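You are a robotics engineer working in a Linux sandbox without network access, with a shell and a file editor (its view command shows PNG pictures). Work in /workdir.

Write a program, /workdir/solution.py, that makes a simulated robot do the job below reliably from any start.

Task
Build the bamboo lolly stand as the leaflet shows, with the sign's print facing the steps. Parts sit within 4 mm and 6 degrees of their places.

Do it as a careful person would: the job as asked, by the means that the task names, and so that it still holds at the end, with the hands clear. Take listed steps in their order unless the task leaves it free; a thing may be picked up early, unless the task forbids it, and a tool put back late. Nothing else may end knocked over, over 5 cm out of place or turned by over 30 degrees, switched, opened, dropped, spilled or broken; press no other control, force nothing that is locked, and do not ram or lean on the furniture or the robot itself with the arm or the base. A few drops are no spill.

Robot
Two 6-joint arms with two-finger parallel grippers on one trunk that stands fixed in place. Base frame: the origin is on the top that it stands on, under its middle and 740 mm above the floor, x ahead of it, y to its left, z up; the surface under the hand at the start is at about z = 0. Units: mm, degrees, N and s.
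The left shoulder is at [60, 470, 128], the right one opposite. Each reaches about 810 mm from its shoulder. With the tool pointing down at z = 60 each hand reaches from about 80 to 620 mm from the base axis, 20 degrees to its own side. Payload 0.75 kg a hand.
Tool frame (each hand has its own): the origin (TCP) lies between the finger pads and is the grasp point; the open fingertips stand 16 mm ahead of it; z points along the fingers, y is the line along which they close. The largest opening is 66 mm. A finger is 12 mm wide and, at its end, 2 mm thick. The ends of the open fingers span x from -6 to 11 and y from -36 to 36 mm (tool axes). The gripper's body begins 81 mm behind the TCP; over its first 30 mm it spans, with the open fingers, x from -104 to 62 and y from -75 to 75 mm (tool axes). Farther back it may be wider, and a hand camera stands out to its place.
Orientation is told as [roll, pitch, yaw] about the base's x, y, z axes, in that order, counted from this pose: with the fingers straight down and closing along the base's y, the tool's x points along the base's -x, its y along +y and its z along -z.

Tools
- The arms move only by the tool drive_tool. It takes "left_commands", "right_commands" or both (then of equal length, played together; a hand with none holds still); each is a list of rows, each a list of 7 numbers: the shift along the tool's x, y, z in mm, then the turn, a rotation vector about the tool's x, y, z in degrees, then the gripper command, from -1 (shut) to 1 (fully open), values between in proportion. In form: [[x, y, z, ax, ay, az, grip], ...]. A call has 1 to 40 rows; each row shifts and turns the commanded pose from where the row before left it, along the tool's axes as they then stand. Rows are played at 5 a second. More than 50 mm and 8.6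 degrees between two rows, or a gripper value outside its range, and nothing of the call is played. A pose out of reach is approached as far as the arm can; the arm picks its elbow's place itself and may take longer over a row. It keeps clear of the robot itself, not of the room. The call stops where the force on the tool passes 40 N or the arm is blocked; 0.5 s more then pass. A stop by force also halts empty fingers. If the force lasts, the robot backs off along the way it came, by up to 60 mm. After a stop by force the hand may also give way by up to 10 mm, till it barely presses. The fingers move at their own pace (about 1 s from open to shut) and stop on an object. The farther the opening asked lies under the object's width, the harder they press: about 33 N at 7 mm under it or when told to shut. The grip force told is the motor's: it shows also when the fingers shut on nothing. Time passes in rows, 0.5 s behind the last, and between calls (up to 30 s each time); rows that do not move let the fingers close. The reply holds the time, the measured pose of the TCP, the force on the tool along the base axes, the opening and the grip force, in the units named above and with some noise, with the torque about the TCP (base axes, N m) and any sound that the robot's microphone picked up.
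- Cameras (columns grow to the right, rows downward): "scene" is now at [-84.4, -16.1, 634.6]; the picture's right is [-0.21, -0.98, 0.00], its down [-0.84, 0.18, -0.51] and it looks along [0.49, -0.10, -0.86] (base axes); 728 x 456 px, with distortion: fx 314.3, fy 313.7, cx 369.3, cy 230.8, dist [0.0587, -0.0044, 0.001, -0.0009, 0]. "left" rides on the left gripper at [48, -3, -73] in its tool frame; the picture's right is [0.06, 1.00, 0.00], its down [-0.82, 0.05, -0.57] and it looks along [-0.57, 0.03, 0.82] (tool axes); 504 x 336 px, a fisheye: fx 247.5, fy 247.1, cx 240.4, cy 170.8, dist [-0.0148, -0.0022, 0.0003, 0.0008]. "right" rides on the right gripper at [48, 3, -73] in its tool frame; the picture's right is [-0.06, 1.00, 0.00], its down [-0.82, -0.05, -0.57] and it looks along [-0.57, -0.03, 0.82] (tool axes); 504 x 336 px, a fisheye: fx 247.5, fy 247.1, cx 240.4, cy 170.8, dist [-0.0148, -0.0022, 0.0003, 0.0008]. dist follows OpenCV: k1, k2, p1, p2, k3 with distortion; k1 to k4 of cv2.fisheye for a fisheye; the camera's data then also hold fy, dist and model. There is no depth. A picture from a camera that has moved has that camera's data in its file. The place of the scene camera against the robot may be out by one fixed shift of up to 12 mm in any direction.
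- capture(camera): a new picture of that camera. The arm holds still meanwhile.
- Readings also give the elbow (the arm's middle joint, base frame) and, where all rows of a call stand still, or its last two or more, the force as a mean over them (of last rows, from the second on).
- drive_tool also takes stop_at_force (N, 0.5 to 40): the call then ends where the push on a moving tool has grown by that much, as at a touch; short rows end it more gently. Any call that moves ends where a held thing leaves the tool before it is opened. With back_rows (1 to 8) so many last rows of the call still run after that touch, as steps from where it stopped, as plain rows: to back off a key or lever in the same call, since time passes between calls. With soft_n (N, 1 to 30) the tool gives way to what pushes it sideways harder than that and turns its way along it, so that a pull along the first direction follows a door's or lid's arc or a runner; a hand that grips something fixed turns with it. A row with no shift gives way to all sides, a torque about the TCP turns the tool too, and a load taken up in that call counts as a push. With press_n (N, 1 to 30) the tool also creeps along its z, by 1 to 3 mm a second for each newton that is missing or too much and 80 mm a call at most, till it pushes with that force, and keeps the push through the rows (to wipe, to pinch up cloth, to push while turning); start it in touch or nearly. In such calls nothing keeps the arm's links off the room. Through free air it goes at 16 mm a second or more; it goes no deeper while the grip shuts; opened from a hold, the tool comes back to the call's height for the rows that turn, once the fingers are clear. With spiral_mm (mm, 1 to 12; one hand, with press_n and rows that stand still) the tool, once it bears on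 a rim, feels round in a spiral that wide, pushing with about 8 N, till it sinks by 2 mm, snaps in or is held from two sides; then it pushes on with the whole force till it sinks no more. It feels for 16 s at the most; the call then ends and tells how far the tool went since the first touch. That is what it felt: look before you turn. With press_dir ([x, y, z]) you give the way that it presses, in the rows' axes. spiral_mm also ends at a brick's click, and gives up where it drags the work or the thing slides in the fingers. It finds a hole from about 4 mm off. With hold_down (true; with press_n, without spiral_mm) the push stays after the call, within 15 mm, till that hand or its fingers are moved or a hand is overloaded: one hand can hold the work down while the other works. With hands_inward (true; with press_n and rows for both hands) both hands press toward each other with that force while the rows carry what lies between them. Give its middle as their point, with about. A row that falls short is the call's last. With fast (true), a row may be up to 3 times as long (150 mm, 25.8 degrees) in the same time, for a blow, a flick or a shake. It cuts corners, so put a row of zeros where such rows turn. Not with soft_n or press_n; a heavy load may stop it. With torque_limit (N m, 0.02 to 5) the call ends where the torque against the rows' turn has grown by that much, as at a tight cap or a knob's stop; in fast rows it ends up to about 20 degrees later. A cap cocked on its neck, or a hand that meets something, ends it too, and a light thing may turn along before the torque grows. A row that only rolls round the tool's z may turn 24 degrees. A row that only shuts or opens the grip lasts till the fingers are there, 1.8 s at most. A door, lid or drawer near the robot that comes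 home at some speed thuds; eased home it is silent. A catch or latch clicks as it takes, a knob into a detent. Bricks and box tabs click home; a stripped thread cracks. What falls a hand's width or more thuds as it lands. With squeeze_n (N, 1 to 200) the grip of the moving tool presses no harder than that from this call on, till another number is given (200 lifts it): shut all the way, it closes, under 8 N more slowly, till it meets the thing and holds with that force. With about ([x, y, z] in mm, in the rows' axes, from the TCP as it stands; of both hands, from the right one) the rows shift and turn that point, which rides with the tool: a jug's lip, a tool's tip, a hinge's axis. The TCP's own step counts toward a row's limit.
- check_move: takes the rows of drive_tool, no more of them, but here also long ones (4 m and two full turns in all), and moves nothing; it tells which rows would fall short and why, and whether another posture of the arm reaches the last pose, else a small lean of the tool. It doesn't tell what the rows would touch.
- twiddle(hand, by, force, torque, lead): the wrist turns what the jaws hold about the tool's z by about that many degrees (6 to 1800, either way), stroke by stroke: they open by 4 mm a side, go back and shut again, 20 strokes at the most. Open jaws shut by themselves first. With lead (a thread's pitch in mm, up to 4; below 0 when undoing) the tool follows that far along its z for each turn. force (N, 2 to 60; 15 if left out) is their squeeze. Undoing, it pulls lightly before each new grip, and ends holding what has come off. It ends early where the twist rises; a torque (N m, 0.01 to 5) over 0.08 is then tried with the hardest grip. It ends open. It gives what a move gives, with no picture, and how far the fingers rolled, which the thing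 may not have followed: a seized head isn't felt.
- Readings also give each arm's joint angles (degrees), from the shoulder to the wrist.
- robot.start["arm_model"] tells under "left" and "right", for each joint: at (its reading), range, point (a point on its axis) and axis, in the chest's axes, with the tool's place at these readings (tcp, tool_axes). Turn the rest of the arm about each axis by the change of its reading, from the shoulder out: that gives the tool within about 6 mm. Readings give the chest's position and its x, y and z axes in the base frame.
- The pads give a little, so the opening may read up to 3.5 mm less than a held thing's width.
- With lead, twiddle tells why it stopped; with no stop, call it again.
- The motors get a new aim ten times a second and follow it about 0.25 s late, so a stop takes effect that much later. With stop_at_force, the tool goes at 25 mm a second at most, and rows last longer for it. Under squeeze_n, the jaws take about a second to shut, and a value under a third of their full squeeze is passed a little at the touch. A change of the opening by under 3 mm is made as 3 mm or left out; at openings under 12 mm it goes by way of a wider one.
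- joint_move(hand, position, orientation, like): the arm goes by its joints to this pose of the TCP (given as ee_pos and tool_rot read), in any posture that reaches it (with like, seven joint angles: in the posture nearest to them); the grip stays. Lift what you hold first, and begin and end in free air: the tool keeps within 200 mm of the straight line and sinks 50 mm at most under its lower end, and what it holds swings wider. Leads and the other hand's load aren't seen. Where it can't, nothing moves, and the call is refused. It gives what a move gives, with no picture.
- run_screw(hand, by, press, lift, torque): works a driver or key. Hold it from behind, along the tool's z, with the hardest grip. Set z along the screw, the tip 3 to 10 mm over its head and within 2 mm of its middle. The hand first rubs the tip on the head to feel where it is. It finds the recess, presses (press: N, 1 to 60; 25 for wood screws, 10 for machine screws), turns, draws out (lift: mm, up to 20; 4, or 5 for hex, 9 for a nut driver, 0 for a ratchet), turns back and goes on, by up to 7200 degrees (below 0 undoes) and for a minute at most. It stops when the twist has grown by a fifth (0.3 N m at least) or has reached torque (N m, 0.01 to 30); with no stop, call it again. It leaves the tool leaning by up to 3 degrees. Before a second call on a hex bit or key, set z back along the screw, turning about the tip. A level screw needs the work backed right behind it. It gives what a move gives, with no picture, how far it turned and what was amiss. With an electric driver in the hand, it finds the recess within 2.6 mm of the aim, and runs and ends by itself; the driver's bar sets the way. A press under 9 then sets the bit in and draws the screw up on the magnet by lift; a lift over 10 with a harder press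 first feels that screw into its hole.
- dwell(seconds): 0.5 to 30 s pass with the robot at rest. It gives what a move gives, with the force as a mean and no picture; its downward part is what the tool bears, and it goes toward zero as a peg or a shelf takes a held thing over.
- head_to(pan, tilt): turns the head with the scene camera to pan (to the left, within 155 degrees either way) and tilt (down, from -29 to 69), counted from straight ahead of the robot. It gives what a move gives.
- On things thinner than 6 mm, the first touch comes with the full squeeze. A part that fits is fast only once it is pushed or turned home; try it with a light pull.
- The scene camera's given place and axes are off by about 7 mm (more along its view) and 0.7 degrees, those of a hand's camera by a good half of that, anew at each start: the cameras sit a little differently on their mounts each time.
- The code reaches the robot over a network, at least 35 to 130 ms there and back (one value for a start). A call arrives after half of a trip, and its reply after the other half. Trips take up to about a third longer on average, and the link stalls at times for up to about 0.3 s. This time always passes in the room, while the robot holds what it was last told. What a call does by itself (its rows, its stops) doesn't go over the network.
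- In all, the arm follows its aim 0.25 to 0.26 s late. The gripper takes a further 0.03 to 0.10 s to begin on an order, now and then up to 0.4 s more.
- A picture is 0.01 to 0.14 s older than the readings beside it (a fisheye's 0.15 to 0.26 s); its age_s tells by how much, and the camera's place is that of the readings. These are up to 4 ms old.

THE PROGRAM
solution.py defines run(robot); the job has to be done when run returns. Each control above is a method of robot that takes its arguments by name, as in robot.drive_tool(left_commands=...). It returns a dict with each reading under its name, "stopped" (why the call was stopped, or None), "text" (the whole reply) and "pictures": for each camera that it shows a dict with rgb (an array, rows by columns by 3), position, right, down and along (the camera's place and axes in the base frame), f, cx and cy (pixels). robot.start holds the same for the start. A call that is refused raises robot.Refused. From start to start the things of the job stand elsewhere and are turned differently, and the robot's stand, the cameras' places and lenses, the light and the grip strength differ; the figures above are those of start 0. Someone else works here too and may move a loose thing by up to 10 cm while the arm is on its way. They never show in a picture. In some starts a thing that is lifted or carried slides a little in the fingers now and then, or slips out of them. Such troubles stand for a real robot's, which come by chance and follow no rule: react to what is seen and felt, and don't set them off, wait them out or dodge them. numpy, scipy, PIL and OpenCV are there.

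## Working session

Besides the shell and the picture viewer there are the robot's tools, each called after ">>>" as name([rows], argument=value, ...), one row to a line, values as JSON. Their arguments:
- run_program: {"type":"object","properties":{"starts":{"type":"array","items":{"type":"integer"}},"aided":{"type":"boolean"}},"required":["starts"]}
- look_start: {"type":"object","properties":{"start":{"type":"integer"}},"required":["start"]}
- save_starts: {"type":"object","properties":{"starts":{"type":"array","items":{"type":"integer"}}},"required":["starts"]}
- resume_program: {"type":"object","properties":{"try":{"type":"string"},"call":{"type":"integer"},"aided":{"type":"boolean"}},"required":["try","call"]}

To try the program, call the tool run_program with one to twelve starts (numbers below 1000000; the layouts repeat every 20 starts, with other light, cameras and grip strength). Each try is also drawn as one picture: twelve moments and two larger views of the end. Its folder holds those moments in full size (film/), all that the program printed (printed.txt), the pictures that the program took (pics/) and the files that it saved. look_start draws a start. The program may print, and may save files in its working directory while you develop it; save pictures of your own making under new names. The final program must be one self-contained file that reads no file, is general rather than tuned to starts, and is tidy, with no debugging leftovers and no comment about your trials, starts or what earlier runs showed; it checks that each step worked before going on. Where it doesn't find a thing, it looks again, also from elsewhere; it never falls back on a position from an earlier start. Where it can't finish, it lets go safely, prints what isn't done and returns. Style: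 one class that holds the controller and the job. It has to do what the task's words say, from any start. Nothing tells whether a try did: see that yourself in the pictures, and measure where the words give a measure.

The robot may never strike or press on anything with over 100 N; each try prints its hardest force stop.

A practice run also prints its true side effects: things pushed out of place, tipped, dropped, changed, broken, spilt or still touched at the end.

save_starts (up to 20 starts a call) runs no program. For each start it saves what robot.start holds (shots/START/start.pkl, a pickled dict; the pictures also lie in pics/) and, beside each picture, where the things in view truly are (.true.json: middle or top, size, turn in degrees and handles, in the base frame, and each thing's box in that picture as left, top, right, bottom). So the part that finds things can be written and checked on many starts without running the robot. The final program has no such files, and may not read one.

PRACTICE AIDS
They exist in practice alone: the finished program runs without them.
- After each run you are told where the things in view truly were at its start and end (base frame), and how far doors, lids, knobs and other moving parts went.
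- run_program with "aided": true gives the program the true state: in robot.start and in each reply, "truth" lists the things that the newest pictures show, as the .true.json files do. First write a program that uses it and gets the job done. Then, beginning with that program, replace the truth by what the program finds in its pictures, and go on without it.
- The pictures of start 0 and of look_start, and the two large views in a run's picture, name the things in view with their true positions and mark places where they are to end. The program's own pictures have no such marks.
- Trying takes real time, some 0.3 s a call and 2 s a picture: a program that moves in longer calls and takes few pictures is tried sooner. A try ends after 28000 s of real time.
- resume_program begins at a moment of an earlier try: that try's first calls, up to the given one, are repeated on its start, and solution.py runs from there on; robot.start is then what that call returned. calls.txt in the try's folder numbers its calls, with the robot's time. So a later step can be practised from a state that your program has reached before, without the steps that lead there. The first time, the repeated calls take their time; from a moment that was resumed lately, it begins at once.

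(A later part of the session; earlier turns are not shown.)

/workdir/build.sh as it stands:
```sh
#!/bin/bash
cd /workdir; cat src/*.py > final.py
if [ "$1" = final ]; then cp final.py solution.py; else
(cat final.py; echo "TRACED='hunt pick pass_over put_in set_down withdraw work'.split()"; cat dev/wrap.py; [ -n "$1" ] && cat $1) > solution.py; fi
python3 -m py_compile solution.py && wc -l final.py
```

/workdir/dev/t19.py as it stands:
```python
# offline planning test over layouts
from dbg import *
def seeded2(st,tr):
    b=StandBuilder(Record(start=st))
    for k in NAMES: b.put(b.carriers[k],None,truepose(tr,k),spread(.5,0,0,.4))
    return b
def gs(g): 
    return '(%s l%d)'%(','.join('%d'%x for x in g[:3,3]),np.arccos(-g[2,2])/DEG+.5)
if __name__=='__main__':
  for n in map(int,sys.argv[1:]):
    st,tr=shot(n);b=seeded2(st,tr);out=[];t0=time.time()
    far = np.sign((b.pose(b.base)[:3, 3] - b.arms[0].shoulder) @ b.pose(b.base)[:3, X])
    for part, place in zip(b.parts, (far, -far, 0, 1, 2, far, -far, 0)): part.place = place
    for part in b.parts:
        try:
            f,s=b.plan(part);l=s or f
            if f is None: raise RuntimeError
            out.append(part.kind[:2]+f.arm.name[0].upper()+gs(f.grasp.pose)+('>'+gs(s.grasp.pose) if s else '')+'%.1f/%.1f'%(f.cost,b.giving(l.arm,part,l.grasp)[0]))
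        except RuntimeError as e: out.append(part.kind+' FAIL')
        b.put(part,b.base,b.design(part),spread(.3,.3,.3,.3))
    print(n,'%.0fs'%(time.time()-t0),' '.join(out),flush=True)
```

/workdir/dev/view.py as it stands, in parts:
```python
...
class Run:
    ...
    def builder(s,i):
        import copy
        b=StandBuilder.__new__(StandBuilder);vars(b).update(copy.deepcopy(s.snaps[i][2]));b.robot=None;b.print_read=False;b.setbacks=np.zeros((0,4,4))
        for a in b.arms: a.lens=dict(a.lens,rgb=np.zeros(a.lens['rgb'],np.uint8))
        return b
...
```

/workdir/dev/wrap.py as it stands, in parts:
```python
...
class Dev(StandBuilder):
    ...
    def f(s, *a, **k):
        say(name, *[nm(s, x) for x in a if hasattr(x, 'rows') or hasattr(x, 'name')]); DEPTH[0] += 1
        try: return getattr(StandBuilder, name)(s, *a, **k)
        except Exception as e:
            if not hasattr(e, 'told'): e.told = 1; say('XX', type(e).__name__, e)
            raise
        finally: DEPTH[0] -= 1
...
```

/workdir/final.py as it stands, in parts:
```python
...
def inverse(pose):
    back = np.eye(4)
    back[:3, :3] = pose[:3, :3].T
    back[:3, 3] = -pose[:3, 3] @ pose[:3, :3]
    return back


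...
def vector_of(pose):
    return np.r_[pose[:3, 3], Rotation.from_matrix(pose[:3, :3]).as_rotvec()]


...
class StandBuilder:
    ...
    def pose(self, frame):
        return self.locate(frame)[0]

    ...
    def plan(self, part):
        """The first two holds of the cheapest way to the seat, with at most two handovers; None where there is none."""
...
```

```bash
cd /workdir/dev; (timeout 560 python3 t19.py 13 19 2 0 1 3 4 5 6 7 > o1.txt 2>&1 &) ; timeout 560 python3 t19.py 8 9 10 11 12 14 15 16 17 18 > o2.txt 2>&1; sleep 15; cat o1.txt o2.txt
```

```text
13 20s siL(0,8,52 l45)0.9/0.4 siL(0,8,52 l15)0.1/0.0 raR(-27,0,8 l15)1.6/0.7 raR(-2,0,8 l15)0.2/0.1 raR(-1,0,9 l0)3.0/0.1 poR(0,0,80 l45)1.4/0.5 poL(0,0,110 l30)0.3/0.0 siR(0,0,40 l0)0.1/0.1
19 22s siL(0,-6,52 l60)>(0,40,52 l0)1.8/0.1 siL(0,-6,52 l30)>(0,37,70 l30)1.7/0.4 raR(27,0,8 l15)1.5/0.6 raR(2,0,8 l15)0.2/0.0 raR(-1,0,9 l0)3.0/0.0 poL(0,0,110 l15)0.0/0.2 poL(0,0,110 l15)0.0/0.1 siR(0,0,40 l15)0.3/0.1
2 24s siL(0,-6,52 l45)>(0,40,52 l15)1.3/0.0 siL(0,8,52 l0)0.3/0.2 raR(0,0,9 l15)0.8/0.0 raR(-1,0,9 l0)0.1/0.0 raR(-1,0,9 l0)3.0/0.4 poL(0,0,110 l15)>(0,0,110 l15)0.0/0.0 poL(0,0,110 l15)0.0/0.0 siR(0,0,40 l30)0.4/0.5
0 19s siL(0,-6,52 l30)>(0,37,70 l30)0.8/0.2 siL(0,8,52 l0)0.3/0.2 raR(0,0,9 l15)0.7/0.0 raR(-1,0,9 l0)0.1/0.1 raR(-1,0,9 l0)3.0/0.0 poL(0,0,110 l45)0.8/0.7 poL(0,0,110 l15)0.0/0.0 siR(0,0,40 l15)0.2/0.0
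1 20s siL(0,8,52 l0)0.5/1.0 siL(0,37,70 l0)0.5/0.2 raR(0,0,9 l15)0.4/0.7 raR(0,0,9 l15)0.2/0.5 raR(0,0,9 l15)3.8/0.4 poL(0,0,110 l15)0.0/0.1 poL(0,0,110 l15)0.0/0.0 siR(0,0,40 l30)0.2/0.5
3 18s siL(0,8,52 l15)0.1/0.3 siL(0,37,70 l0)0.5/0.1 raR(-2,0,8 l15)0.1/0.4 raR(1,0,9 l0)0.0/0.2 raR(-1,0,9 l0)2.9/0.1 poL(0,0,110 l45)0.8/0.2 poL(0,0,110 l15)0.0/0.1 siR(0,0,40 l0)0.1/0.1
4 21s siL(0,8,52 l0)0.4/0.2 siL(0,37,70 l15)>(0,-30,22 l135)0.4/inf raR(0,0,9 l15)0.3/0.6 raR(-3,0,8 l30)0.2/0.7 raR(-26,0,9 l0)>(-28,0,8 l30)3.3/0.2 poL(0,0,110 l15)0.0/0.0 poL(0,0,110 l15)0.0/0.0 siR(30,0,40 l30)>(-30,0,40 l30)0.9/0.2
5 17s siL(0,-6,52 l30)>(0,37,70 l30)0.7/0.2 siL(0,8,52 l0)0.3/0.6 raR(0,0,9 l15)0.3/0.1 raR(0,0,9 l15)0.2/0.0 raR(-1,0,9 l0)3.0/0.3 poL(0,0,110 l45)0.8/0.8 poL(0,0,110 l15)0.0/0.0 siR(0,0,40 l15)0.3/0.1
6 22s siL(0,8,52 l15)0.1/0.0 siL(0,37,70 l15)0.5/0.0 raR(1,0,9 l30)0.5/1.9 raR(3,0,8 l30)0.2/0.5 raR(-25,0,9 l15)4.2/0.4 poL(0,0,110 l30)0.3/0.1 poL(0,0,110 l30)0.4/0.0 siR(0,0,40 l30)0.4/0.5
7 20s siL(0,8,52 l45)0.9/0.6 siL(0,8,52 l15)0.1/0.3 raR(-2,0,8 l15)0.1/0.2 raR(-1,0,9 l0)0.1/0.1 raR(1,0,9 l0)3.0/0.0 poL(0,0,110 l15)>(0,0,110 l15)0.0/0.0 poL(0,0,110 l45)0.8/0.3 siR(0,0,40 l0)0.1/0.0
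8 22s siL(0,8,52 l15)0.1/0.1 siL(0,37,70 l0)0.5/0.2 raR(-21,0,8 l30)0.6/1.6 raR(3,0,8 l30)0.2/0.4 raR(0,0,9 l15)3.8/0.3 poL(0,0,110 l30)0.4/0.5 poL(0,0,110 l15)0.0/0.2 siR(0,0,40 l15)0.2/0.4
9 20s siL(0,8,52 l45)1.4/1.0 siL(0,8,52 l15)0.2/0.1 raR(-1,0,9 l0)0.0/0.1 raR(0,0,9 l15)0.2/0.0 raR(0,0,9 l15)3.8/0.1 poL(0,0,110 l45)0.8/0.6 poL(0,0,110 l15)0.0/0.0 siR(0,0,40 l30)0.4/0.7
10 22s siL(0,8,52 l15)0.5/0.0 siL(0,37,70 l0)0.5/0.0 raR(21,0,8 l30)0.6/1.9 raR(-3,0,8 l30)0.2/0.4 raR(0,0,9 l15)3.8/0.4 poL(0,0,110 l30)0.3/0.0 poL(0,0,110 l15)0.0/0.0 siR(0,0,40 l30)0.4/0.3
11 23s siL(0,-6,52 l45)>(0,40,52 l15)1.3/0.0 siL(0,8,52 l15)0.1/0.5 raR(-2,0,8 l15)0.7/0.0 raR(1,0,9 l0)0.1/0.0 raR(-1,0,9 l0)3.0/0.0 poL(0,0,110 l15)>(0,0,110 l15)0.0/0.0 poL(0,0,110 l30)0.3/0.1 siR(0,0,40 l15)0.2/0.3
12 21s siL(0,8,52 l0)0.3/0.3 siL(0,8,52 l0)0.5/0.0 raR(0,0,9 l15)0.2/0.1 raR(3,0,8 l30)0.2/0.3 raR(-26,0,9 l0)>(28,0,8 l30)3.3/0.2 poL(0,0,110 l15)0.0/0.0 poL(0,0,110 l15)0.0/0.0 siR(30,0,40 l30)>(-30,0,40 l30)0.8/0.2
14 17s siL(0,-6,52 l15)>(0,40,52 l45)1.7/0.7 siL(0,37,70 l0)0.5/0.1 raR(0,0,9 l15)0.6/0.0 raR(1,0,9 l0)0.0/0.0 raR(-1,0,9 l0)3.0/0.3 poL(0,0,135 l45)1.2/0.2 poL(0,0,110 l15)0.0/0.0 siR(0,0,40 l30)0.4/0.3
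15 22s siL(0,-6,52 l60)1.9/1.5 siL(0,8,52 l15)0.1/0.1 raR(0,0,9 l15)0.5/0.0 raR(-1,0,9 l0)0.1/0.1 raR(0,0,9 l15)3.9/0.0 poL(0,0,110 l15)>(0,0,110 l15)0.0/0.0 poL(0,0,110 l30)0.3/0.0 siR(0,0,40 l30)0.3/0.4
16 17s siL(0,37,70 l0)0.5/1.5 siL(0,8,52 l0)0.5/0.2 raR(0,0,9 l15)0.4/0.0 raR(0,0,9 l15)0.4/0.0 raR(0,0,9 l15)3.8/0.0 poL(0,0,110 l15)0.0/0.0 poL(0,0,110 l15)0.0/0.0 siR(0,0,40 l30)0.3/0.4
17 17s siL(0,37,70 l0)0.5/1.8 siL(0,8,52 l0)0.3/0.9 raR(-2,0,8 l15)0.2/0.0 raR(-1,0,9 l0)0.1/0.0 raR(-1,0,9 l0)2.9/0.2 poL(0,0,110 l15)0.0/0.0 poL(0,0,110 l15)0.0/0.0 siR(0,0,40 l30)0.3/0.8
18 17s siL(0,-6,52 l60)>(0,40,52 l0)1.9/0.0 siL(0,8,52 l0)0.3/0.1 raR(-2,0,8 l15)0.1/0.1 raR(1,0,9 l0)0.1/0.1 raR(-1,0,9 l0)3.0/0.3 poL(0,0,110 l45)0.8/0.8 poL(0,0,110 l15)0.0/0.0 siR(0,0,40 l30)0.4/1.5
```

```bash
cd /workdir; ./build.sh dev/drop.py
```

```text
1641 final.py
```

>>> run_program(starts=[13,7,14,4,1,6,8,10], aided=true)

```text
start 13: the program ran to its end; ended at 1106 s after 645 calls; force stops 0; side effects: none; picture: runs/022_start13/film.png
truly, at the start (base frame, mm): lolly stand base middle [255.0, -73.0, 12.0], turned 162.0 degrees; stepped side middle [266.0, 256.0, 57.0], turned -90.0 degrees; bamboo pole middle [373.0, 255.0, 80.0], turned -90.0 degrees; stepped side middle [265.0, 156.0, 57.0], turned -90.0 degrees; bamboo pole middle [372.0, 155.0, 80.0], turned -90.0 degrees; slotted rail middle [217.0, -391.0, 23.0], turned -90.0 degrees; slotted rail middle [279.0, -392.0, 23.0], turned -90.0 degrees; slotted rail middle [341.0, -392.0, 23.0], turned -90.0 degrees; price sign middle [400.0, -393.0, 48.0], turned -90.0 degrees; lolly stand leaflet middle [558.0, -210.0, 133.0], turned -90.0 degrees; rail board middle [305.0, -392.0, 12.0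], turned -90.0 degrees; pole board middle [300.0, 206.0, 8.0], turned -90.0 degrees
truly, at the end (base frame, mm): lolly stand base middle [255.0, -73.0, 12.0], turned 162.0 degrees; stepped side middle [180.0, -29.0, 60.0], turned 162.0 degrees; bamboo pole middle [139.0, -103.0, 83.0], turned 180.0 degrees; stepped side middle [341.0, -82.0, 60.0], turned 162.0 degrees; bamboo pole middle [330.0, -165.0, 83.0], turned -55.0 degrees; slotted rail middle [273.0, -19.0, 53.0], turned -18.0 degrees; slotted rail middle [261.0, -56.0, 78.0], turned 162.0 degrees; slotted rail middle [249.0, -91.0, 103.0], turned -18.0 degrees; price sign middle [234.0, -134.0, 182.0], turned 162.0 degrees; rail board middle [305.0, -392.0, 12.0], turned -90.0 degrees; pole board middle [300.0, 207.0, 8.0], turned -91.0 degrees; lolly stand leaflet middle [558.0, -210.0, 133.0], turned -90.0 degrees
The stand is built.
calls 645 shots 297 clock 1105 real 2271 cpu 189

start 7: the program ran to its end; ended at 1896 s after 1145 calls; force stops 0; side effects: none; picture: runs/022_start7/film.png
truly, at the start (base frame, mm): lolly stand base middle [322.0, -91.0, 12.0], turned 176.0 degrees; stepped side middle [299.0, 291.0, 57.0], turned -84.0 degrees; bamboo pole middle [405.0, 302.0, 80.0], turned -84.0 degrees; stepped side middle [309.0, 192.0, 57.0], turned -84.0 degrees; bamboo pole middle [416.0, 203.0, 80.0], turned -84.0 degrees; slotted rail middle [274.0, -354.0, 23.0], turned -92.0 degrees; slotted rail middle [336.0, -356.0, 23.0], turned -92.0 degrees; slotted rail middle [398.0, -358.0, 23.0], turned -92.0 degrees; price sign middle [457.0, -360.0, 48.0], turned -92.0 degrees; rail board middle [362.0, -357.0, 12.0], turned -92.0 degrees; lolly stand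 leaflet middle [607.0, 30.0, 133.0], turned -87.0 degrees; pole board middle [339.0, 245.0, 8.0], turned -84.0 degrees
truly, at the end (base frame, mm): lolly stand base middle [322.0, -91.0, 12.0], turned 176.0 degrees; stepped side middle [239.0, -66.0, 60.0], turned 176.0 degrees; bamboo pole middle [219.0, -147.0, 83.0], turned -18.0 degrees; stepped side middle [409.0, -78.0, 60.0], turned 176.0 degrees; bamboo pole middle [418.0, -162.0, 83.0], turned -23.0 degrees; slotted rail middle [327.0, -35.0, 53.0], turned -4.0 degrees; slotted rail middle [324.0, -71.0, 78.0], turned 176.0 degrees; slotted rail middle [321.0, -109.0, 103.0], turned 176.0 degrees; price sign middle [319.0, -154.0, 182.0], turned 176.0 degrees; rail board middle [364.0, -358.0, 12.0], turned -92.0 degrees; pole board middle [339.0, 246.0, 8.0], turned -84.0 degrees
The stand is built.
calls 1145 shots 550 clock 1895 real 3812 cpu 451

start 14: the program ran to its end; ended at 925 s after 589 calls; force stops 0; side effects: none; picture: runs/022_start14/film.png
truly, at the start (base frame, mm): lolly stand base middle [245.0, -14.0, 12.0], turned -87.0 degrees; stepped side middle [263.0, 397.0, 57.0], turned -99.0 degrees; bamboo pole middle [368.0, 380.0, 80.0], turned -99.0 degrees; stepped side middle [246.0, 298.0, 57.0], turned -99.0 degrees; bamboo pole middle [352.0, 281.0, 80.0], turned -99.0 degrees; slotted rail middle [221.0, -335.0, 23.0], turned -92.0 degrees; slotted rail middle [283.0, -337.0, 23.0], turned -92.0 degrees; slotted rail middle [345.0, -339.0, 23.0], turned -92.0 degrees; price sign middle [404.0, -341.0, 48.0], turned -92.0 degrees; pole board middle [289.0, 342.0, 8.0], turned -99.0 degrees; lolly stand leaflet middle [549.0, 13.0, 133.0], turned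 -89.0 degrees; rail board middle [309.0, -338.0, 12.0], turned -92.0 degrees
truly, at the end (base frame, mm): lolly stand base middle [245.0, -14.0, 12.0], turned -87.0 degrees; stepped side middle [223.0, 70.0, 60.0], turned -88.0 degrees; bamboo pole middle [304.0, 88.0, 83.0], turned -119.0 degrees; stepped side middle [230.0, -100.0, 60.0], turned -88.0 degrees; bamboo pole middle [314.0, -111.0, 83.0], turned 126.0 degrees; slotted rail middle [189.0, -17.0, 53.0], turned 92.0 degrees; slotted rail middle [227.0, -16.0, 78.0], turned -88.0 degrees; slotted rail middle [264.0, -14.0, 103.0], turned -88.0 degrees; price sign middle [309.0, -11.0, 182.0], turned -87.0 degrees; pole board middle [289.0, 342.0, 8.0], turned -99.0 degrees; rail board middle [309.0, -338.0, 12.0], turned -92.0 degrees
The stand is built.
calls 589 shots 273 clock 924 real 1878 cpu 139

start 4: the program ran to its end; ended at 1087 s after 667 calls; force stops 0; side effects: none; picture: runs/022_start4/film.png
truly, at the start (base frame, mm): lolly stand base middle [336.0, 81.0, 12.0], turned 17.0 degrees; stepped side middle [315.0, 429.0, 57.0], turned -93.0 degrees; bamboo pole middle [422.0, 423.0, 80.0], turned -93.0 degrees; stepped side middle [309.0, 329.0, 57.0], turned -93.0 degrees; bamboo pole middle [416.0, 323.0, 80.0], turned -93.0 degrees; slotted rail middle [276.0, -234.0, 23.0], turned -99.0 degrees; slotted rail middle [337.0, -244.0, 23.0], turned -99.0 degrees; slotted rail middle [399.0, -253.0, 23.0], turned -99.0 degrees; price sign middle [457.0, -262.0, 48.0], turned -99.0 degrees; rail board middle [363.0, -248.0, 12.0], turned -99.0 degrees; pole board middle [347.0, 377.0, 8.0], turned -93.0 degrees; lolly stand leaflet middle [627.0, 70.0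, 133.0], turned -90.0 degrees
truly, at the end (base frame, mm): lolly stand base middle [336.0, 80.0, 12.0], turned 17.0 degrees; stepped side middle [261.0, 37.0, 60.0], turned 17.0 degrees; bamboo pole middle [221.0, 111.0, 83.0], turned -105.0 degrees; stepped side middle [423.0, 88.0, 60.0], turned 17.0 degrees; bamboo pole middle [412.0, 171.0, 83.0], turned -177.0 degrees; slotted rail middle [353.0, 27.0, 53.0], turned 17.0 degrees; slotted rail middle [342.0, 62.0, 78.0], turned 17.0 degrees; slotted rail middle [330.0, 97.0, 103.0], turned -163.0 degrees; price sign middle [316.0, 141.0, 182.0], turned 17.0 degrees; pole board middle [347.0, 377.0, 8.0], turned -93.0 degrees; rail board middle [363.0, -248.0, 12.0], turned -99.0 degrees
The stand is built.
calls 667 shots 310 clock 1086 real 2187 cpu 185

start 1: the program ran to its end; ended at 1071 s after 648 calls; force stops 0; side effects: none; picture: runs/022_start1/film.png
truly, at the start (base frame, mm): lolly stand base middle [277.0, 56.0, 12.0], turned 88.0 degrees; stepped side middle [268.0, 433.0, 57.0], turned -104.0 degrees; bamboo pole middle [371.0, 407.0, 80.0], turned -104.0 degrees; stepped side middle [244.0, 336.0, 57.0], turned -104.0 degrees; bamboo pole middle [347.0, 310.0, 80.0], turned -104.0 degrees; slotted rail middle [212.0, -230.0, 23.0], turned -89.0 degrees; slotted rail middle [274.0, -229.0, 23.0], turned -89.0 degrees; slotted rail middle [336.0, -229.0, 23.0], turned -89.0 degrees; price sign middle [395.0, -228.0, 48.0], turned -89.0 degrees; rail board middle [300.0, -229.0, 12.0], turned -89.0 degrees; pole board middle [290.0, 376.0, 8.0], turned -104.0 degrees; lolly stand leaflet middle [549.0, 42.0, 133.0], turned -91.0 degrees
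truly, at the end (base frame, mm): lolly stand base middle [277.0, 56.0, 12.0], turned 88.0 degrees; stepped side middle [299.0, 141.0, 60.0], turned 88.0 degrees; bamboo pole middle [218.0, 158.0, 83.0], turned -98.0 degrees; stepped side middle [292.0, -29.0, 60.0], turned 88.0 degrees; bamboo pole middle [209.0, -41.0, 83.0], turned -113.0 degrees; slotted rail middle [333.0, 55.0, 53.0], turned 88.0 degrees; slotted rail middle [257.0, 58.0, 103.0], turned -93.0 degrees; price sign middle [213.0, 59.0, 182.0], turned 87.0 degrees; pole board middle [289.0, 376.0, 8.0], turned -104.0 degrees; rail board middle [307.0, -229.0, 12.0], turned -89.0 degrees
The stand is built.
calls 648 shots 302 clock 1070 real 2209 cpu 180

start 6: the program ran to its end; ended at 1189 s after 713 calls; force stops 0; side effects: none; picture: runs/022_start6/film.png
truly, at the start (base frame, mm): lolly stand base middle [336.0, 46.0, 12.0], turned -156.0 degrees; stepped side middle [297.0, 436.0, 57.0], turned -82.0 degrees; bamboo pole middle [403.0, 451.0, 80.0], turned -82.0 degrees; stepped side middle [312.0, 337.0, 57.0], turned -82.0 degrees; bamboo pole middle [418.0, 352.0, 80.0], turned -82.0 degrees; slotted rail middle [271.0, -267.0, 23.0], turned -88.0 degrees; slotted rail middle [333.0, -265.0, 23.0], turned -88.0 degrees; slotted rail middle [395.0, -262.0, 23.0], turned -88.0 degrees; price sign middle [454.0, -260.0, 48.0], turned -88.0 degrees; pole board middle [339.0, 391.0, 8.0], turned -82.0 degrees; rail board middle [359.0, -264.0, 12.0], turned -88.0 degrees; lolly stand leaflet middle [613.0, 67.0, 133.0], turned -88.0 degrees
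truly, at the end (base frame, mm): lolly stand base middle [336.0, 46.0, 12.0], turned -156.0 degrees; stepped side middle [251.0, 28.0, 60.0], turned -156.0 degrees; bamboo pole middle [271.0, -54.0, 83.0], turned -115.0 degrees; stepped side middle [406.0, 97.0, 60.0], turned -156.0 degrees; bamboo pole middle [453.0, 27.0, 83.0], turned -19.0 degrees; slotted rail middle [313.0, 97.0, 53.0], turned 24.0 degrees; slotted rail middle [329.0, 63.0, 78.0], turned 24.0 degrees; slotted rail middle [344.0, 29.0, 103.0], turned -156.0 degrees; price sign middle [362.0, -13.0, 182.0], turned -156.0 degrees; pole board middle [339.0, 392.0, 8.0], turned -82.0 degrees; rail board middle [370.0, -264.0, 12.0], turned -88.0 degrees
The stand is built.
calls 713 shots 325 clock 1188 real 2387 cpu 199

start 8: the program ran to its end; ended at 1197 s after 717 calls; force stops 0; side effects: none; picture: runs/022_start8/film.png
truly, at the start (base frame, mm): lolly stand base middle [311.0, 14.0, 12.0], turned -177.0 degrees; stepped side middle [249.0, 382.0, 57.0], turned -81.0 degrees; bamboo pole middle [355.0, 399.0, 80.0], turned -81.0 degrees; stepped side middle [265.0, 283.0, 57.0], turned -81.0 degrees; bamboo pole middle [371.0, 300.0, 80.0], turned -81.0 degrees; slotted rail middle [216.0, -295.0, 23.0], turned -88.0 degrees; slotted rail middle [278.0, -293.0, 23.0], turned -88.0 degrees; slotted rail middle [340.0, -290.0, 23.0], turned -88.0 degrees; price sign middle [399.0, -288.0, 48.0], turned -88.0 degrees; rail board middle [304.0, -292.0, 12.0], turned -88.0 degrees; pole board middle [292.0, 338.0, 8.0], turned -81.0 degrees; lolly stand leaflet middle [572.0, -13.0, 133.0], turned -88.0 degrees
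truly, at the end (base frame, mm): lolly stand base middle [310.0, 15.0, 12.0], turned -178.0 degrees; stepped side middle [225.0, 31.0, 60.0], turned -177.0 degrees; bamboo pole middle [213.0, -53.0, 83.0], turned -84.0 degrees; stepped side middle [395.0, 38.0, 60.0], turned -178.0 degrees; bamboo pole middle [413.0, -44.0, 83.0], turned -134.0 degrees; slotted rail middle [308.0, 72.0, 53.0], turned 2.0 degrees; slotted rail middle [310.0, 34.0, 78.0], turned 2.0 degrees; slotted rail middle [311.0, -3.0, 103.0], turned -177.0 degrees; price sign middle [313.0, -48.0, 182.0], turned -178.0 degrees; pole board middle [291.0, 338.0, 8.0], turned -81.0 degrees; rail board middle [303.0, -292.0, 12.0], turned -88.0 degrees
The stand is built.
calls 717 shots 333 clock 1196 real 2372 cpu 226

start 10: the program ran to its end; ended at 570 s after 448 calls; force stops 0; side effects: none; picture: runs/022_start10/film.png
truly, at the start (base frame, mm): lolly stand base middle [287.0, 35.0, 12.0], turned -172.0 degrees; stepped side middle [266.0, 391.0, 57.0], turned -99.0 degrees; bamboo pole middle [372.0, 375.0, 80.0], turned -99.0 degrees; stepped side middle [251.0, 292.0, 57.0], turned -99.0 degrees; bamboo pole middle [356.0, 276.0, 80.0], turned -99.0 degrees; slotted rail middle [227.0, -277.0, 23.0], turned -101.0 degrees; slotted rail middle [288.0, -288.0, 23.0], turned -101.0 degrees; slotted rail middle [348.0, -300.0, 23.0], turned -101.0 degrees; price sign middle [406.0, -312.0, 48.0], turned -101.0 degrees; lolly stand leaflet middle [557.0, 102.0, 133.0], turned -95.0 degrees; pole board middle [293.0, 336.0, 8.0], turned -99.0 degrees; rail board middle [313.0, -293.0, 12.0], turned -101.0 degrees
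truly, at the end (base frame, mm): 
Not in place: rail, rail, pole, pole, sign.
calls 448 shots 230 clock 569 real 1198 cpu 121
```

```bash
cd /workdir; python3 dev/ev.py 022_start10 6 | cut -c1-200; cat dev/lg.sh
```

```text
== 022_start10 si0:0 si0:4 si1:4 ra2:4 ra3:0 le 
    30 42 DROP si0 [315. 163.6 213.1]
    32 46 XX LookupError the side has slipped from the fingers
    42 54 hunt si0
    46 56 SEARCH si0 1 LOST
    52 71 SEARCH si0 5 [188. 209.4 3.9 35.6 -84.3 36.5]
    151 233 SEARCH si1 9 LOST
    181 283 MOVED raB 46
    187 305 FOLLOW raB 0.37 -> 0.48 LOST [0. 0. 0. 0. 0. 0.]
    187 305 XX LookupError the rail board is not where it was
    189 308 SEARCH raB 5 [314.4 -295.2 -0. -0. -0. -101.4]
    264 418 DROP ra3 [314.9 -41.3 292.6]
    266 422 XX LookupError the rail has slipped from the fingers
    276 434 hunt ra3
    280 436 SEARCH ra3 1 LOST
    286 448 SEARCH ra3 5 [269.3 -85.2 -0.4 -0.1 0. 9.4]
    286 448 XX RuntimeError no grasp brings the rail to its place
    296 465 XX RuntimeError no grasp brings the rail to its place
#!/bin/bash
# lg.sh RUN from to [grep -v pattern]
awk -v a=$2 -v b=$3 '$1>=a && $1<=b' /workdir/runs/$1*/log.txt | grep -v -E "${4:-route|reach_for|let_go|build_in}" | sed -E 's/  +/ /g; s/\[ /[/g; s/ \]/]/g; s/^ ?([0-9]+) [0-9]+/\1/' | cut -c1-${W:-185}
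```

View /workdir/runs/022_start10/film.png

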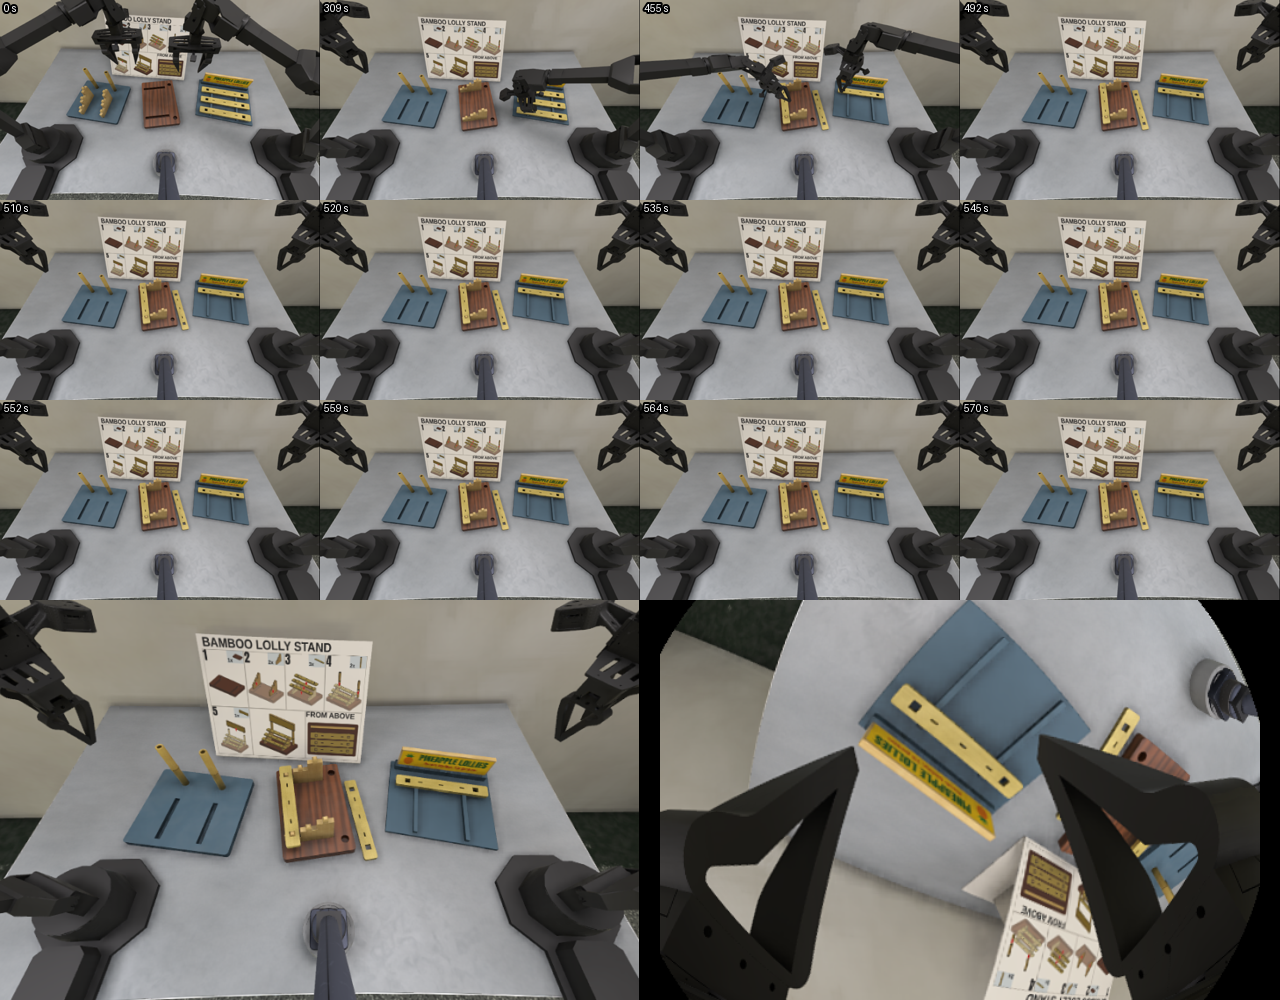

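```bash
cd /workdir; python3 dev/ev.py 022 12 | cut -c1-130 | grep -v -E "SEARCH .* LOST|has slipped" | awk '/start10/{skip=1} /start13/{skip=0} !skip'
```

```text
== 022_start1 si0:4 si1:0 si1:4 ra2:4 ra3:4 ra4:4 po5:6 po6:0 po6:4 si7:0 si7:4 le 
    80 135 DROP si1 [234.8 400.5 230.9]
    92 146 hunt si1
    102 162 SEARCH si1 5 [277.6 384.3 22.2 -80.2 -61.5 -79.9]
    199 327 MOVED raB 87
    205 344 FOLLOW raB 0.03 -> 0.36 LOST [0. 0. 0. 0. 0. 0.]
    205 344 XX LookupError the rail board is not where it was
    207 347 SEARCH raB 4 [301.7 -226. 0. 0. 0. -88.9]
    444 734 MOVED ba 16
    445 739 DROP po6 [262.4 392.7 195.6]
    457 751 hunt po6
    467 768 SEARCH po6 2 [263.8 393.1 16.6 0.6 -0.2 -42.9]
    535 884 DROP si7 [352.3 -195.2 227.9]
    547 897 hunt si7
    563 932 SEARCH si7 5 [374.4 -156.1 28.4 -83.9 -45.1 40.1]
== 022_start4 si0:5 si1:4 ra2:4 ra3:4 ra4:4 po5:0 po5:4 po6:0 po6:4 si7:6 le 
    89 134 SEARCH si1 5 [255.5 41.7 52.4 3. 0.7 16.2]
    107 170 WIGGLE [-0.2 0.3 1.6]
    169 257 MOVED raB 57
    174 276 FOLLOW raB 0.09 -> 0.41 LOST [0. 0. 0. 0. 0. 0.]
    174 276 XX LookupError the rail board is not where it was
    176 278 SEARCH raB 2 [356.3 -249.5 -0. -0. -0. -99.7]
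    252 402 !! drive_tool stopped in row 5 (right hand): the held thing left the tool; the commanded pose is now the measured one 
    263 412 hunt ra4
    273 427 SEARCH ra4 5 [378.3 -275.9 17.9 0.4 -0.1 -102.3]
    295 477 SEARCH ra4 5 [213.7 -74.5 264.4 98.6 -43.8 65.8]
    306 495 SEARCH ra4 9 [214. -74.4 261.7 98.4 -43.3 66.]
    367 606 MOVED ba 45
    368 612 DROP po5 [381.9 204.2 79.8]
    372 617 FOLLOW ba 0.02 -> 0.21 LOST [0. 0. 0. 0. 0. 0.]
    372 617 SEARCH ba 1 [333.5 78.3 0. 0. 0. 16.7]
    380 627 hunt po5
    390 641 SEARCH po5 2 [382.3 202.9 -0.5 -0.2 -0.2 -18.6]
    459 762 DROP po6 [418.3 398.2 158.3]
    471 774 hunt po6
    481 789 SEARCH po6 3 [416.5 397.5 14.8 -0.2 0.2 -115.2]
    549 896 DROP si7 [324.1 -163.8 197.]
    561 912 hunt si7
    571 927 SEARCH si7 5 [333.2 -132.3 17.9 70.4 -59.7 -53.4]
== 022_start6 si0:0 si0:4 si1:0 si1:4 ra2:4 ra3:4 ra4:4 po5:0 po5:4 po6:4 si7:5 le 
    13 17 MOVED poB 22
    17 poB[-13.3 -15.7 0. 0. -0. 5.]
    29 37 SEARCH si0 9 [317.6 334.4 21.7 0.2 -1.1 -81.9]
    29 si0[-0.6 -0.6 -28.3 0.5 -0.6 0.1]
    30 46 DROP si0 [400.2 136. 86.7]
    42 59 hunt si0
    52 74 SEARCH si0 5 [348.8 185.8 26.6 137.3 -10. -103.3]
    169 275 MOVED ba 37
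    170 279 DROP si1 [269.6 422.4 267.7]
    182 292 hunt si1
    192 307 SEARCH si1 5 [266.4 421.4 22. -40.1 -83.3 -40.]
    214 353 SEARCH si1 9 [340.4 -66.5 215.9 -46.6 -125. -7.6]
    309 529 !! drive_tool stopped in row 8 (right hand): the held thing left the tool; the commanded pose is now the measured one 
    311 530 FOLLOW raB 0.19 -> 0.70 LOST [0. 0. 0. 0. 0. 0.]
    311 530 SEARCH raB 0 [368.9 -267.8 0. 0. -0. -88.4]
    320 542 hunt ra2
    330 559 SEARCH ra2 5 [269.5 -270.1 17.8 0.2 0.2 91.1]
    498 833 DROP po5 [452.5 24. 108.7]
    510 849 hunt po5
    520 864 SEARCH po5 5 [513. -111.5 7.6 -50.2 90.1 121.2]
== 022_start7 si0:0 si0:5 si1:4 ra2:6 ra3:4 ra4:4 po5:4 po6:6 si7:0 si7:5 po5:6 si7:4 po5:3 po5:4 po6:4 si7:4 le 
    29 38 MOVED ba 77
    31 51 DROP si0 [456.6 -8.9 91.9]
    35 55 FOLLOW ba 0.01 -> 0.17 LOST [0. 0. 0. 0. 0. 0.]
    35 55 SEARCH ba 1 [332.4 -96.6 0. 0. 0. 174.7]
    43 67 hunt si0
    53 82 SEARCH si0 4 [459.9 20.4 19.2 125.5 -27.7 -125.2]
    153 228 SEARCH si1 9 [245.2 -70.5 54.5 -0.5 -0.1 174.]
    313 453 SEARCH ra4 8 [327.2 -115.8 139.4 1.3 -0.1 173.9]
    341 487 MOVED poB 87
    347 516 FOLLOW poB 0.09 -> 0.34 LOST [0. 0. 0. 0. 0. 0.]
    347 516 XX LookupError the pole board is not where it was
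    350 521 SEARCH poB 2 [354.5 238.5 0. 0. 0. -85.6]
    376 576 DROP po5 [331.3 -89.5 252.4]
    388 590 hunt po5
    398 608 SEARCH po5 3 [274.8 81.4 8.7 -91.7 44.2 -82.3]
    528 818 DROP si7 [305.1 -154.2 248.6]
    540 830 hunt si7
    556 861 SEARCH si7 5 [275.1 -188.4 60. 51.1 59.6 139.6]
    570 895 !! drive_tool stopped in row 10 (right hand): the held thing left the tool; the commanded pose is now the measured one
    581 907 hunt si7
    591 922 SEARCH si7 5 [288.3 -176.5 51.5 -33. 30.3 -14.5]
    645 995 FOLLOW si7 0.04 -> 0.19 LOST [0. 0. 0. 0. 0. 0.]
    645 995 XX LookupError the sign is not where it was
    665 1028 SEARCH si7 5 [395. -241.3 13.7 6.7 103.3 140.8]
    715 1109 WIGGLE [-0.2 -0.5 1.7]
    767 1200 SEARCH si7 5 [252.3 78.9 199.9 122.6 3.4 -42.]
    825 1305 FOLLOW ba 0.42 -> 0.43 LOST [0. 0. 0. 0. 0. 0.]
    825 1305 XX LookupError the base is not where it was
    833 1326 SEARCH ba 2 [328.8 -98.8 0. 0. 0. 174.]
    837 1330 FOLLOW po5 0.16 -> 0.68 LOST [0. 0. 0. 0. 0. 0.]
    837 1330 FOLLOW si7 0.05 -> 0.40 LOST [0. 0. 0. 0. 0. 0.]
    885 1448 XX LookupError a sign is nowhere to be seen
    911 1494 SEARCH si7 5 [327.9 -151.4 127.6 -27.6 52.4 160.]
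    911 1494 hunt po5
    915 1500 SEARCH po5 1 [420.7 -161.7 158.6 173.5 27.7 -0.7]
    936 1540 SEARCH po5 5 [422.6 -172.1 167.7 173.4 26.5 -2.1]
    936 po5[0.8 -2.1 40.7 -4.1 -1.8 -3.2]
    941 1550 SEARCH po5 7 [422. -173.6 170.1 -176.8 -27. -1.]
    948 1570 SEARCH po5 5 [424. -170. 233.7 175.4 26.3 -2.2]
    953 1577 SEARCH po5 6 [421.7 -173. 219.4 177.7 26.7 -1.1]
    953 po5[0.7 0.4 -38.8 0.1 -0.6 -0.1]
    958 1585 FOLLOW po5 0.37 -> 0.37 LOST [0. 0. 0. 0. 0. 0.]
    958 1585 XX LookupError the pole is not where it was
    970 1612 FOLLOW si7 0.00 -> 0.50 LOST [0. 0. 0. 0. 0. 0.]
    994 1653 SEARCH si7 5 [388.1 -203.6 74.6 -52.1 -69.1 35.4]
    999 1664 SEARCH po5 0 [249.6 -128.8 360.9 133.5 -26.1 -29.]
    1022 1714 WIGGLE [1.1 0.6 1.9]
== 022_start8 si0:4 si1:9 ra2:4 ra3:0 ra3:4 ra4:4 po5:5 po6:0 po6:4 si7:0 si7:0 si7:4 le 
    34 49 SEARCH si0 5 [402.2 41.5 57.2 0. 1. -176.6]
    56 80 SEARCH si0 5 [403. 38.5 7.1 0.6 0.2 -176.5]
    115 181 WIGGLE [-0.7 -1. 5.7]
    119 182 SEARCH si1 5 [230.3 35.5 15.9 -0. 13.2 -176.6]
    193 288 MOVED raB 70
    198 304 FOLLOW raB 0.01 -> 0.24 LOST [0. 0. 0. 0. 0. 0.]
    198 304 XX LookupError the rail board is not where it was
    204 315 SEARCH raB 2 [309.2 -290.7 -0. 0. 0. -87.8]
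    225 346 DROP ra3 [324.1 -33.8 291.3]
    237 362 hunt ra3
    247 375 SEARCH ra3 5 [325.9 -54.1 23.5 0.2 -0.5 -175.6]
    261 409 !! drive_tool stopped in row 10 (right hand): the held thing left the tool; the commanded pose is now the measured one
    272 419 hunt ra3
    282 438 SEARCH ra3 5 [320.4 -53.7 23.4 0.8 0.1 3.8]
    457 737 DROP po6 [382.3 330. 145.8]
    469 749 hunt po6
    479 764 SEARCH po6 3 [385.5 330.8 16.3 0.8 -0. -145.4]
    496 797 SEARCH po6 5 [384.5 332.3 61. -0. -0.4 -154.1]
    501 810 SEARCH po6 5 [219.9 -50.6 60. -0.3 -0.2 162.8]
    549 883 MOVED ba 63
    550 886 DROP si7 [371.7 -345.8 156.]
    562 899 hunt si7
    592 968 SEARCH si7 5 [373.1 -348.9 30. 67.8 72.5 72.2]
    615 1013 XX LookupError the sign is another way round
== 022_start13 si0:0 si0:5 si1:5 ra2:4 ra3:4 ra4:0 ra4:4 po5:0 po5:4 po6:4 si7:4 le  [26.8 -16.2 -133.]
    29 41 MOVED ba 41
    31 52 DROP si0 [327.7 -21.6 215.]
    43 68 hunt si0
    53 85 SEARCH si0 5 [458.6 24.5 5.7 -19.6 -71.7 -26.9]
    85 141 SEARCH si0 5 [326.9 -80.3 197. -62.4 -101.2 -66.7]
    110 196 FOLLOW si0 0.38 -> 0.38 LOST [0. 0. 0. 0. 0. 0.]
    110 196 XX LookupError the side is not where it was
    124 228 hunt si0
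    129 234 SEARCH si0 0 [246.4 -131.5 360.7 59.6 162.4 20.3]
    247 424 MOVED raB 30
    254 raB[-30.3 -1.9 0. 0. -0. 0.3]
    368 640 DROP ra4 [333.2 -246.9 280.2]
    380 653 hunt ra4
    390 668 SEARCH ra4 5 [318.1 -234.5 4.4 -0.9 -10.3 -169.5]
    458 797 DROP po5 [360.5 83.2 187.2]
    470 812 hunt po5
    480 826 SEARCH po5 2 [361. 80.2 16.6 -1. 0.2 165.5]
    575 986 SEARCH po6 6 [150.5 -106.6 1.1 -0.4 1.2 -179.1]
== 022_start14 si0:4 si1:0 si1:4 ra2:4 ra3:0 ra3:4 ra4:0 ra4:4 po5:4 po6:4 si7:5 le 
    60 107 SEARCH si0 6 [225.4 -103.3 56.8 -0.6 0.6 -87.6]
    78 141 WIGGLE [0.4 -0.9 0.]
    107 181 MOVED ba 27
    108 188 DROP si1 [232.6 77.8 158.9]
    120 202 hunt si1
    130 216 SEARCH si1 1 [249.3 76.3 23.9 -0.2 0.3 -95.3]
    250 410 DROP ra3 [261.4 -232.9 247.4]
    262 422 hunt ra3
    272 437 SEARCH ra3 5 [260.8 -232.2 20.5 2.6 -1.4 89.2]
    322 514 MOVED raB 50
    327 534 FOLLOW raB 0.07 -> 0.12 LOST [0. 0. 0. 0. 0. 0.]
    327 534 XX LookupError the rail board is not where it was
    330 539 SEARCH raB 1 [302.5 -341.1 0. -0. -0. -92.5]
    355 575 DROP ra4 [257.4 -27.3 165.8]
    367 589 hunt ra4
    371 591 SEARCH ra4 1 [260.8 -24.4 108. -1.9 -1.3 -89.8]
    461 742 WIGGLE [0.1 -0.5 0.]
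```

```bash
cd /workdir; cat dev/dbg.py; cat dev/view.py
```

```text
import glob,pickle,json,time,sys
import numpy as np,cv2
np.set_printoptions(precision=2,suppress=True,linewidth=200)
exec(''.join(open(f).read() for f in sorted(glob.glob('/workdir/src/*.py'))))
def grid(ims,cols):
    H=max(i.shape[0] for i in ims);W=max(i.shape[1] for i in ims)
    ims=[np.pad(i,((0,H-i.shape[0]),(0,W-i.shape[1]),(0,0))) for i in ims]
    while len(ims)%cols: ims.append(np.zeros_like(ims[0]))
    return np.vstack([np.hstack(ims[k:k+cols]) for k in range(0,len(ims),cols)])
def drawmarks(rgb,m,z=1.5,text=''):
    im=cv2.resize(rgb[:,:,::-1],None,fx=z,fy=z,interpolation=cv2.INTER_CUBIC)
    if m is not None:
      for k,u in enumerate(m.pixel):
        col=(255,255,0) if not hasattr(m,'fit') else (0,255,0) if m.fit[k]>0 and abs(m.miss[k])<2.5*m.noise[k] else (0,0,255) if m.fit[k]>0 else (255,0,255)
        cv2.circle(im,tuple(np.round((u+.5)*z-.5).astype(int)),1,col,-1)
    cv2.putText(im,text,(5,16),0,.5,(0,0,255),2)
    return im
def shot(n):
    st=pickle.load(open(f'/workdir/shots/{n}/start.pkl','rb'));tr={}
    for f in glob.glob(f'/workdir/shots/{n}/pics/*.true.json'):
        for t in json.load(open(f))['things']: tr[t['name']]=t
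    return st,tr
NAMES={'base':'lolly stand base','pole board':'pole board','rail board':'rail board','leaflet':'lolly stand leaflet'}
def truepose(tr,k):
    t=tr[NAMES[k]];T=shift(*t['centre'][:2])@turn(Z,t['yaw']*DEG)
    return T@shift(y=-96) if k=='leaflet' else T
def seeded(st,tr):
    b=StandBuilder(Record(start=st));C={k:b.add_thing(k,None,truepose(tr,k),spread(.5,0,0,.4)) for k in NAMES}
    for k,p,T in KIT: b.add_thing(k,C[p],T,spread(.5,.3,.3,.3))
    return b
def fmt(b,v): return ' '.join((t.kind[:1]+t.kind[5:6]+':'+('--' if v[id(t)] is None else '%2d'%(v[id(t)][0]*99))) for t in b.things if id(t) in v)+''.join(' F:%s'%(v[id(a.tool)] and round(v[id(a.tool)][0],2)) for a in b.arms if id(a.tool) in v)
# view.py RUN snap.k [snap.k ...] [z=..] : overlays after re-running the look
from dbg import *
class Run:
    def __init__(s,d):
        s.d=sorted(glob.glob(f'/workdir/runs/{d}*'))[0];s.start,s.log,s.snaps=pickle.load(open(s.d+'/log.pkl','rb'))
        s.files=[f for f in sorted(glob.glob(s.d+'/pics/*.png'),key=lambda f:int(f.split('/')[-1].split('_')[0])) if '/000_' not in f];s.caps=[(kw['camera'],o) for n,kw,o in s.log if n=='capture']
    def builder(s,i):
        import copy
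        b=StandBuilder.__new__(StandBuilder);vars(b).update(copy.deepcopy(s.snaps[i][2]));b.robot=None;b.print_read=False;b.setbacks=np.zeros((0,4,4))
        for a in b.arms: a.lens=dict(a.lens,rgb=np.zeros(a.lens['rgb'],np.uint8))
        return b
    def load(s,i):
        b=s.builder(i);first,eyes,_=s.snaps[i];views=[]
        for k,e in enumerate(eyes):
            c,o=s.caps[first+k];p=dict(o['pictures'][c],rgb=cv2.imread(s.files[first+k])[:,:,::-1].copy());views.append(b.develop(p,e and b.arms[e-1]))
        return b,views
def crop(b,v,t,size,z,raw=False):
    u=project(v.lens,carry(inverse(b.pose(v.frame))@b.pose(t),SHAPES[t.kind].middle));im=drawmarks(v.lens['rgb'],None if raw else v.marks,z)
    return cv2.getRectSubPix(im,size,tuple(map(float,u*z)))
if __name__=='__main__':
    R=Run(sys.argv[1]);opt=dict(a.split('=') for a in sys.argv[2:] if '=' in a);ims=[]
    for a in sys.argv[2:]:
        if '=' in a: continue
        a,*f=a.split(':');i,k=map(int,a.split('.'));b,views=R.load(i)
        for j,v in enumerate(views[:k+1]): r=b.absorb(v,[t for t in b.present() if t.kind!='leaflet'])
        print(a,fmt(b,r));z=float(opt.get('z',1.3 if v.arm else .9))
        if f:
            t=(b.parts+b.things)[int(f[0])];z=float(f[1]) if f[1:] else 3
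            if 'both' in opt: ims.append(crop(b,v,t,(480,420),z,True))
            im=crop(b,v,t,(480,420),z);cv2.putText(im,a,(5,16),0,.5,(0,0,255),2);ims.append(im)
        else: ims.append(drawmarks(v.lens['rgb'],None if 'raw' in opt else v.marks,z,a))
    cv2.imwrite('/workdir/dev/m1.png',grid(ims,min(len(ims),int(opt.get('c',4 if f else 3)))))
```

```bash
cd /workdir/dev; cat > t32.py <<'E'
from view import *
R=Run('022_start10');b=R.builder(len(R.snaps)-1);part=b.parts[3]
print(vector_of(inverse(b.pose(b.base))@b.pose(part)))
t0=time.time();f,s=b.plan(part);print(f and (f.arm.name,f.grasp.pose[:3,3],f.cost,f.opening),s and s.grasp.pose[:3,3],time.time()-t0)
E
python3 t32.py
python3 - <<'E'
import sys; sys.path.insert(0,'/workdir/dev')
print(open('/workdir/dev/ed.py').read())
E
```

```text
[ 37.6  114.42  -0.39  -0.01  -0.    -3.12]
None None 0.6947579383850098
def edit(f,*pairs):
    p='/workdir/src/'+f if '/' not in f else f;s=open(p).read()
    for a,b in zip(pairs[::2],pairs[1::2]):
        if isinstance(a,tuple):
            i=s.index(a[0]);j=s.index(a[1],i+1) if a[1] else len(s);s=s[:i]+b+s[j:]
        else:
            assert s.count(a)==1,(f,s.count(a),a);s=s.replace(a,b)
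    open(p,'w').write(s)
```

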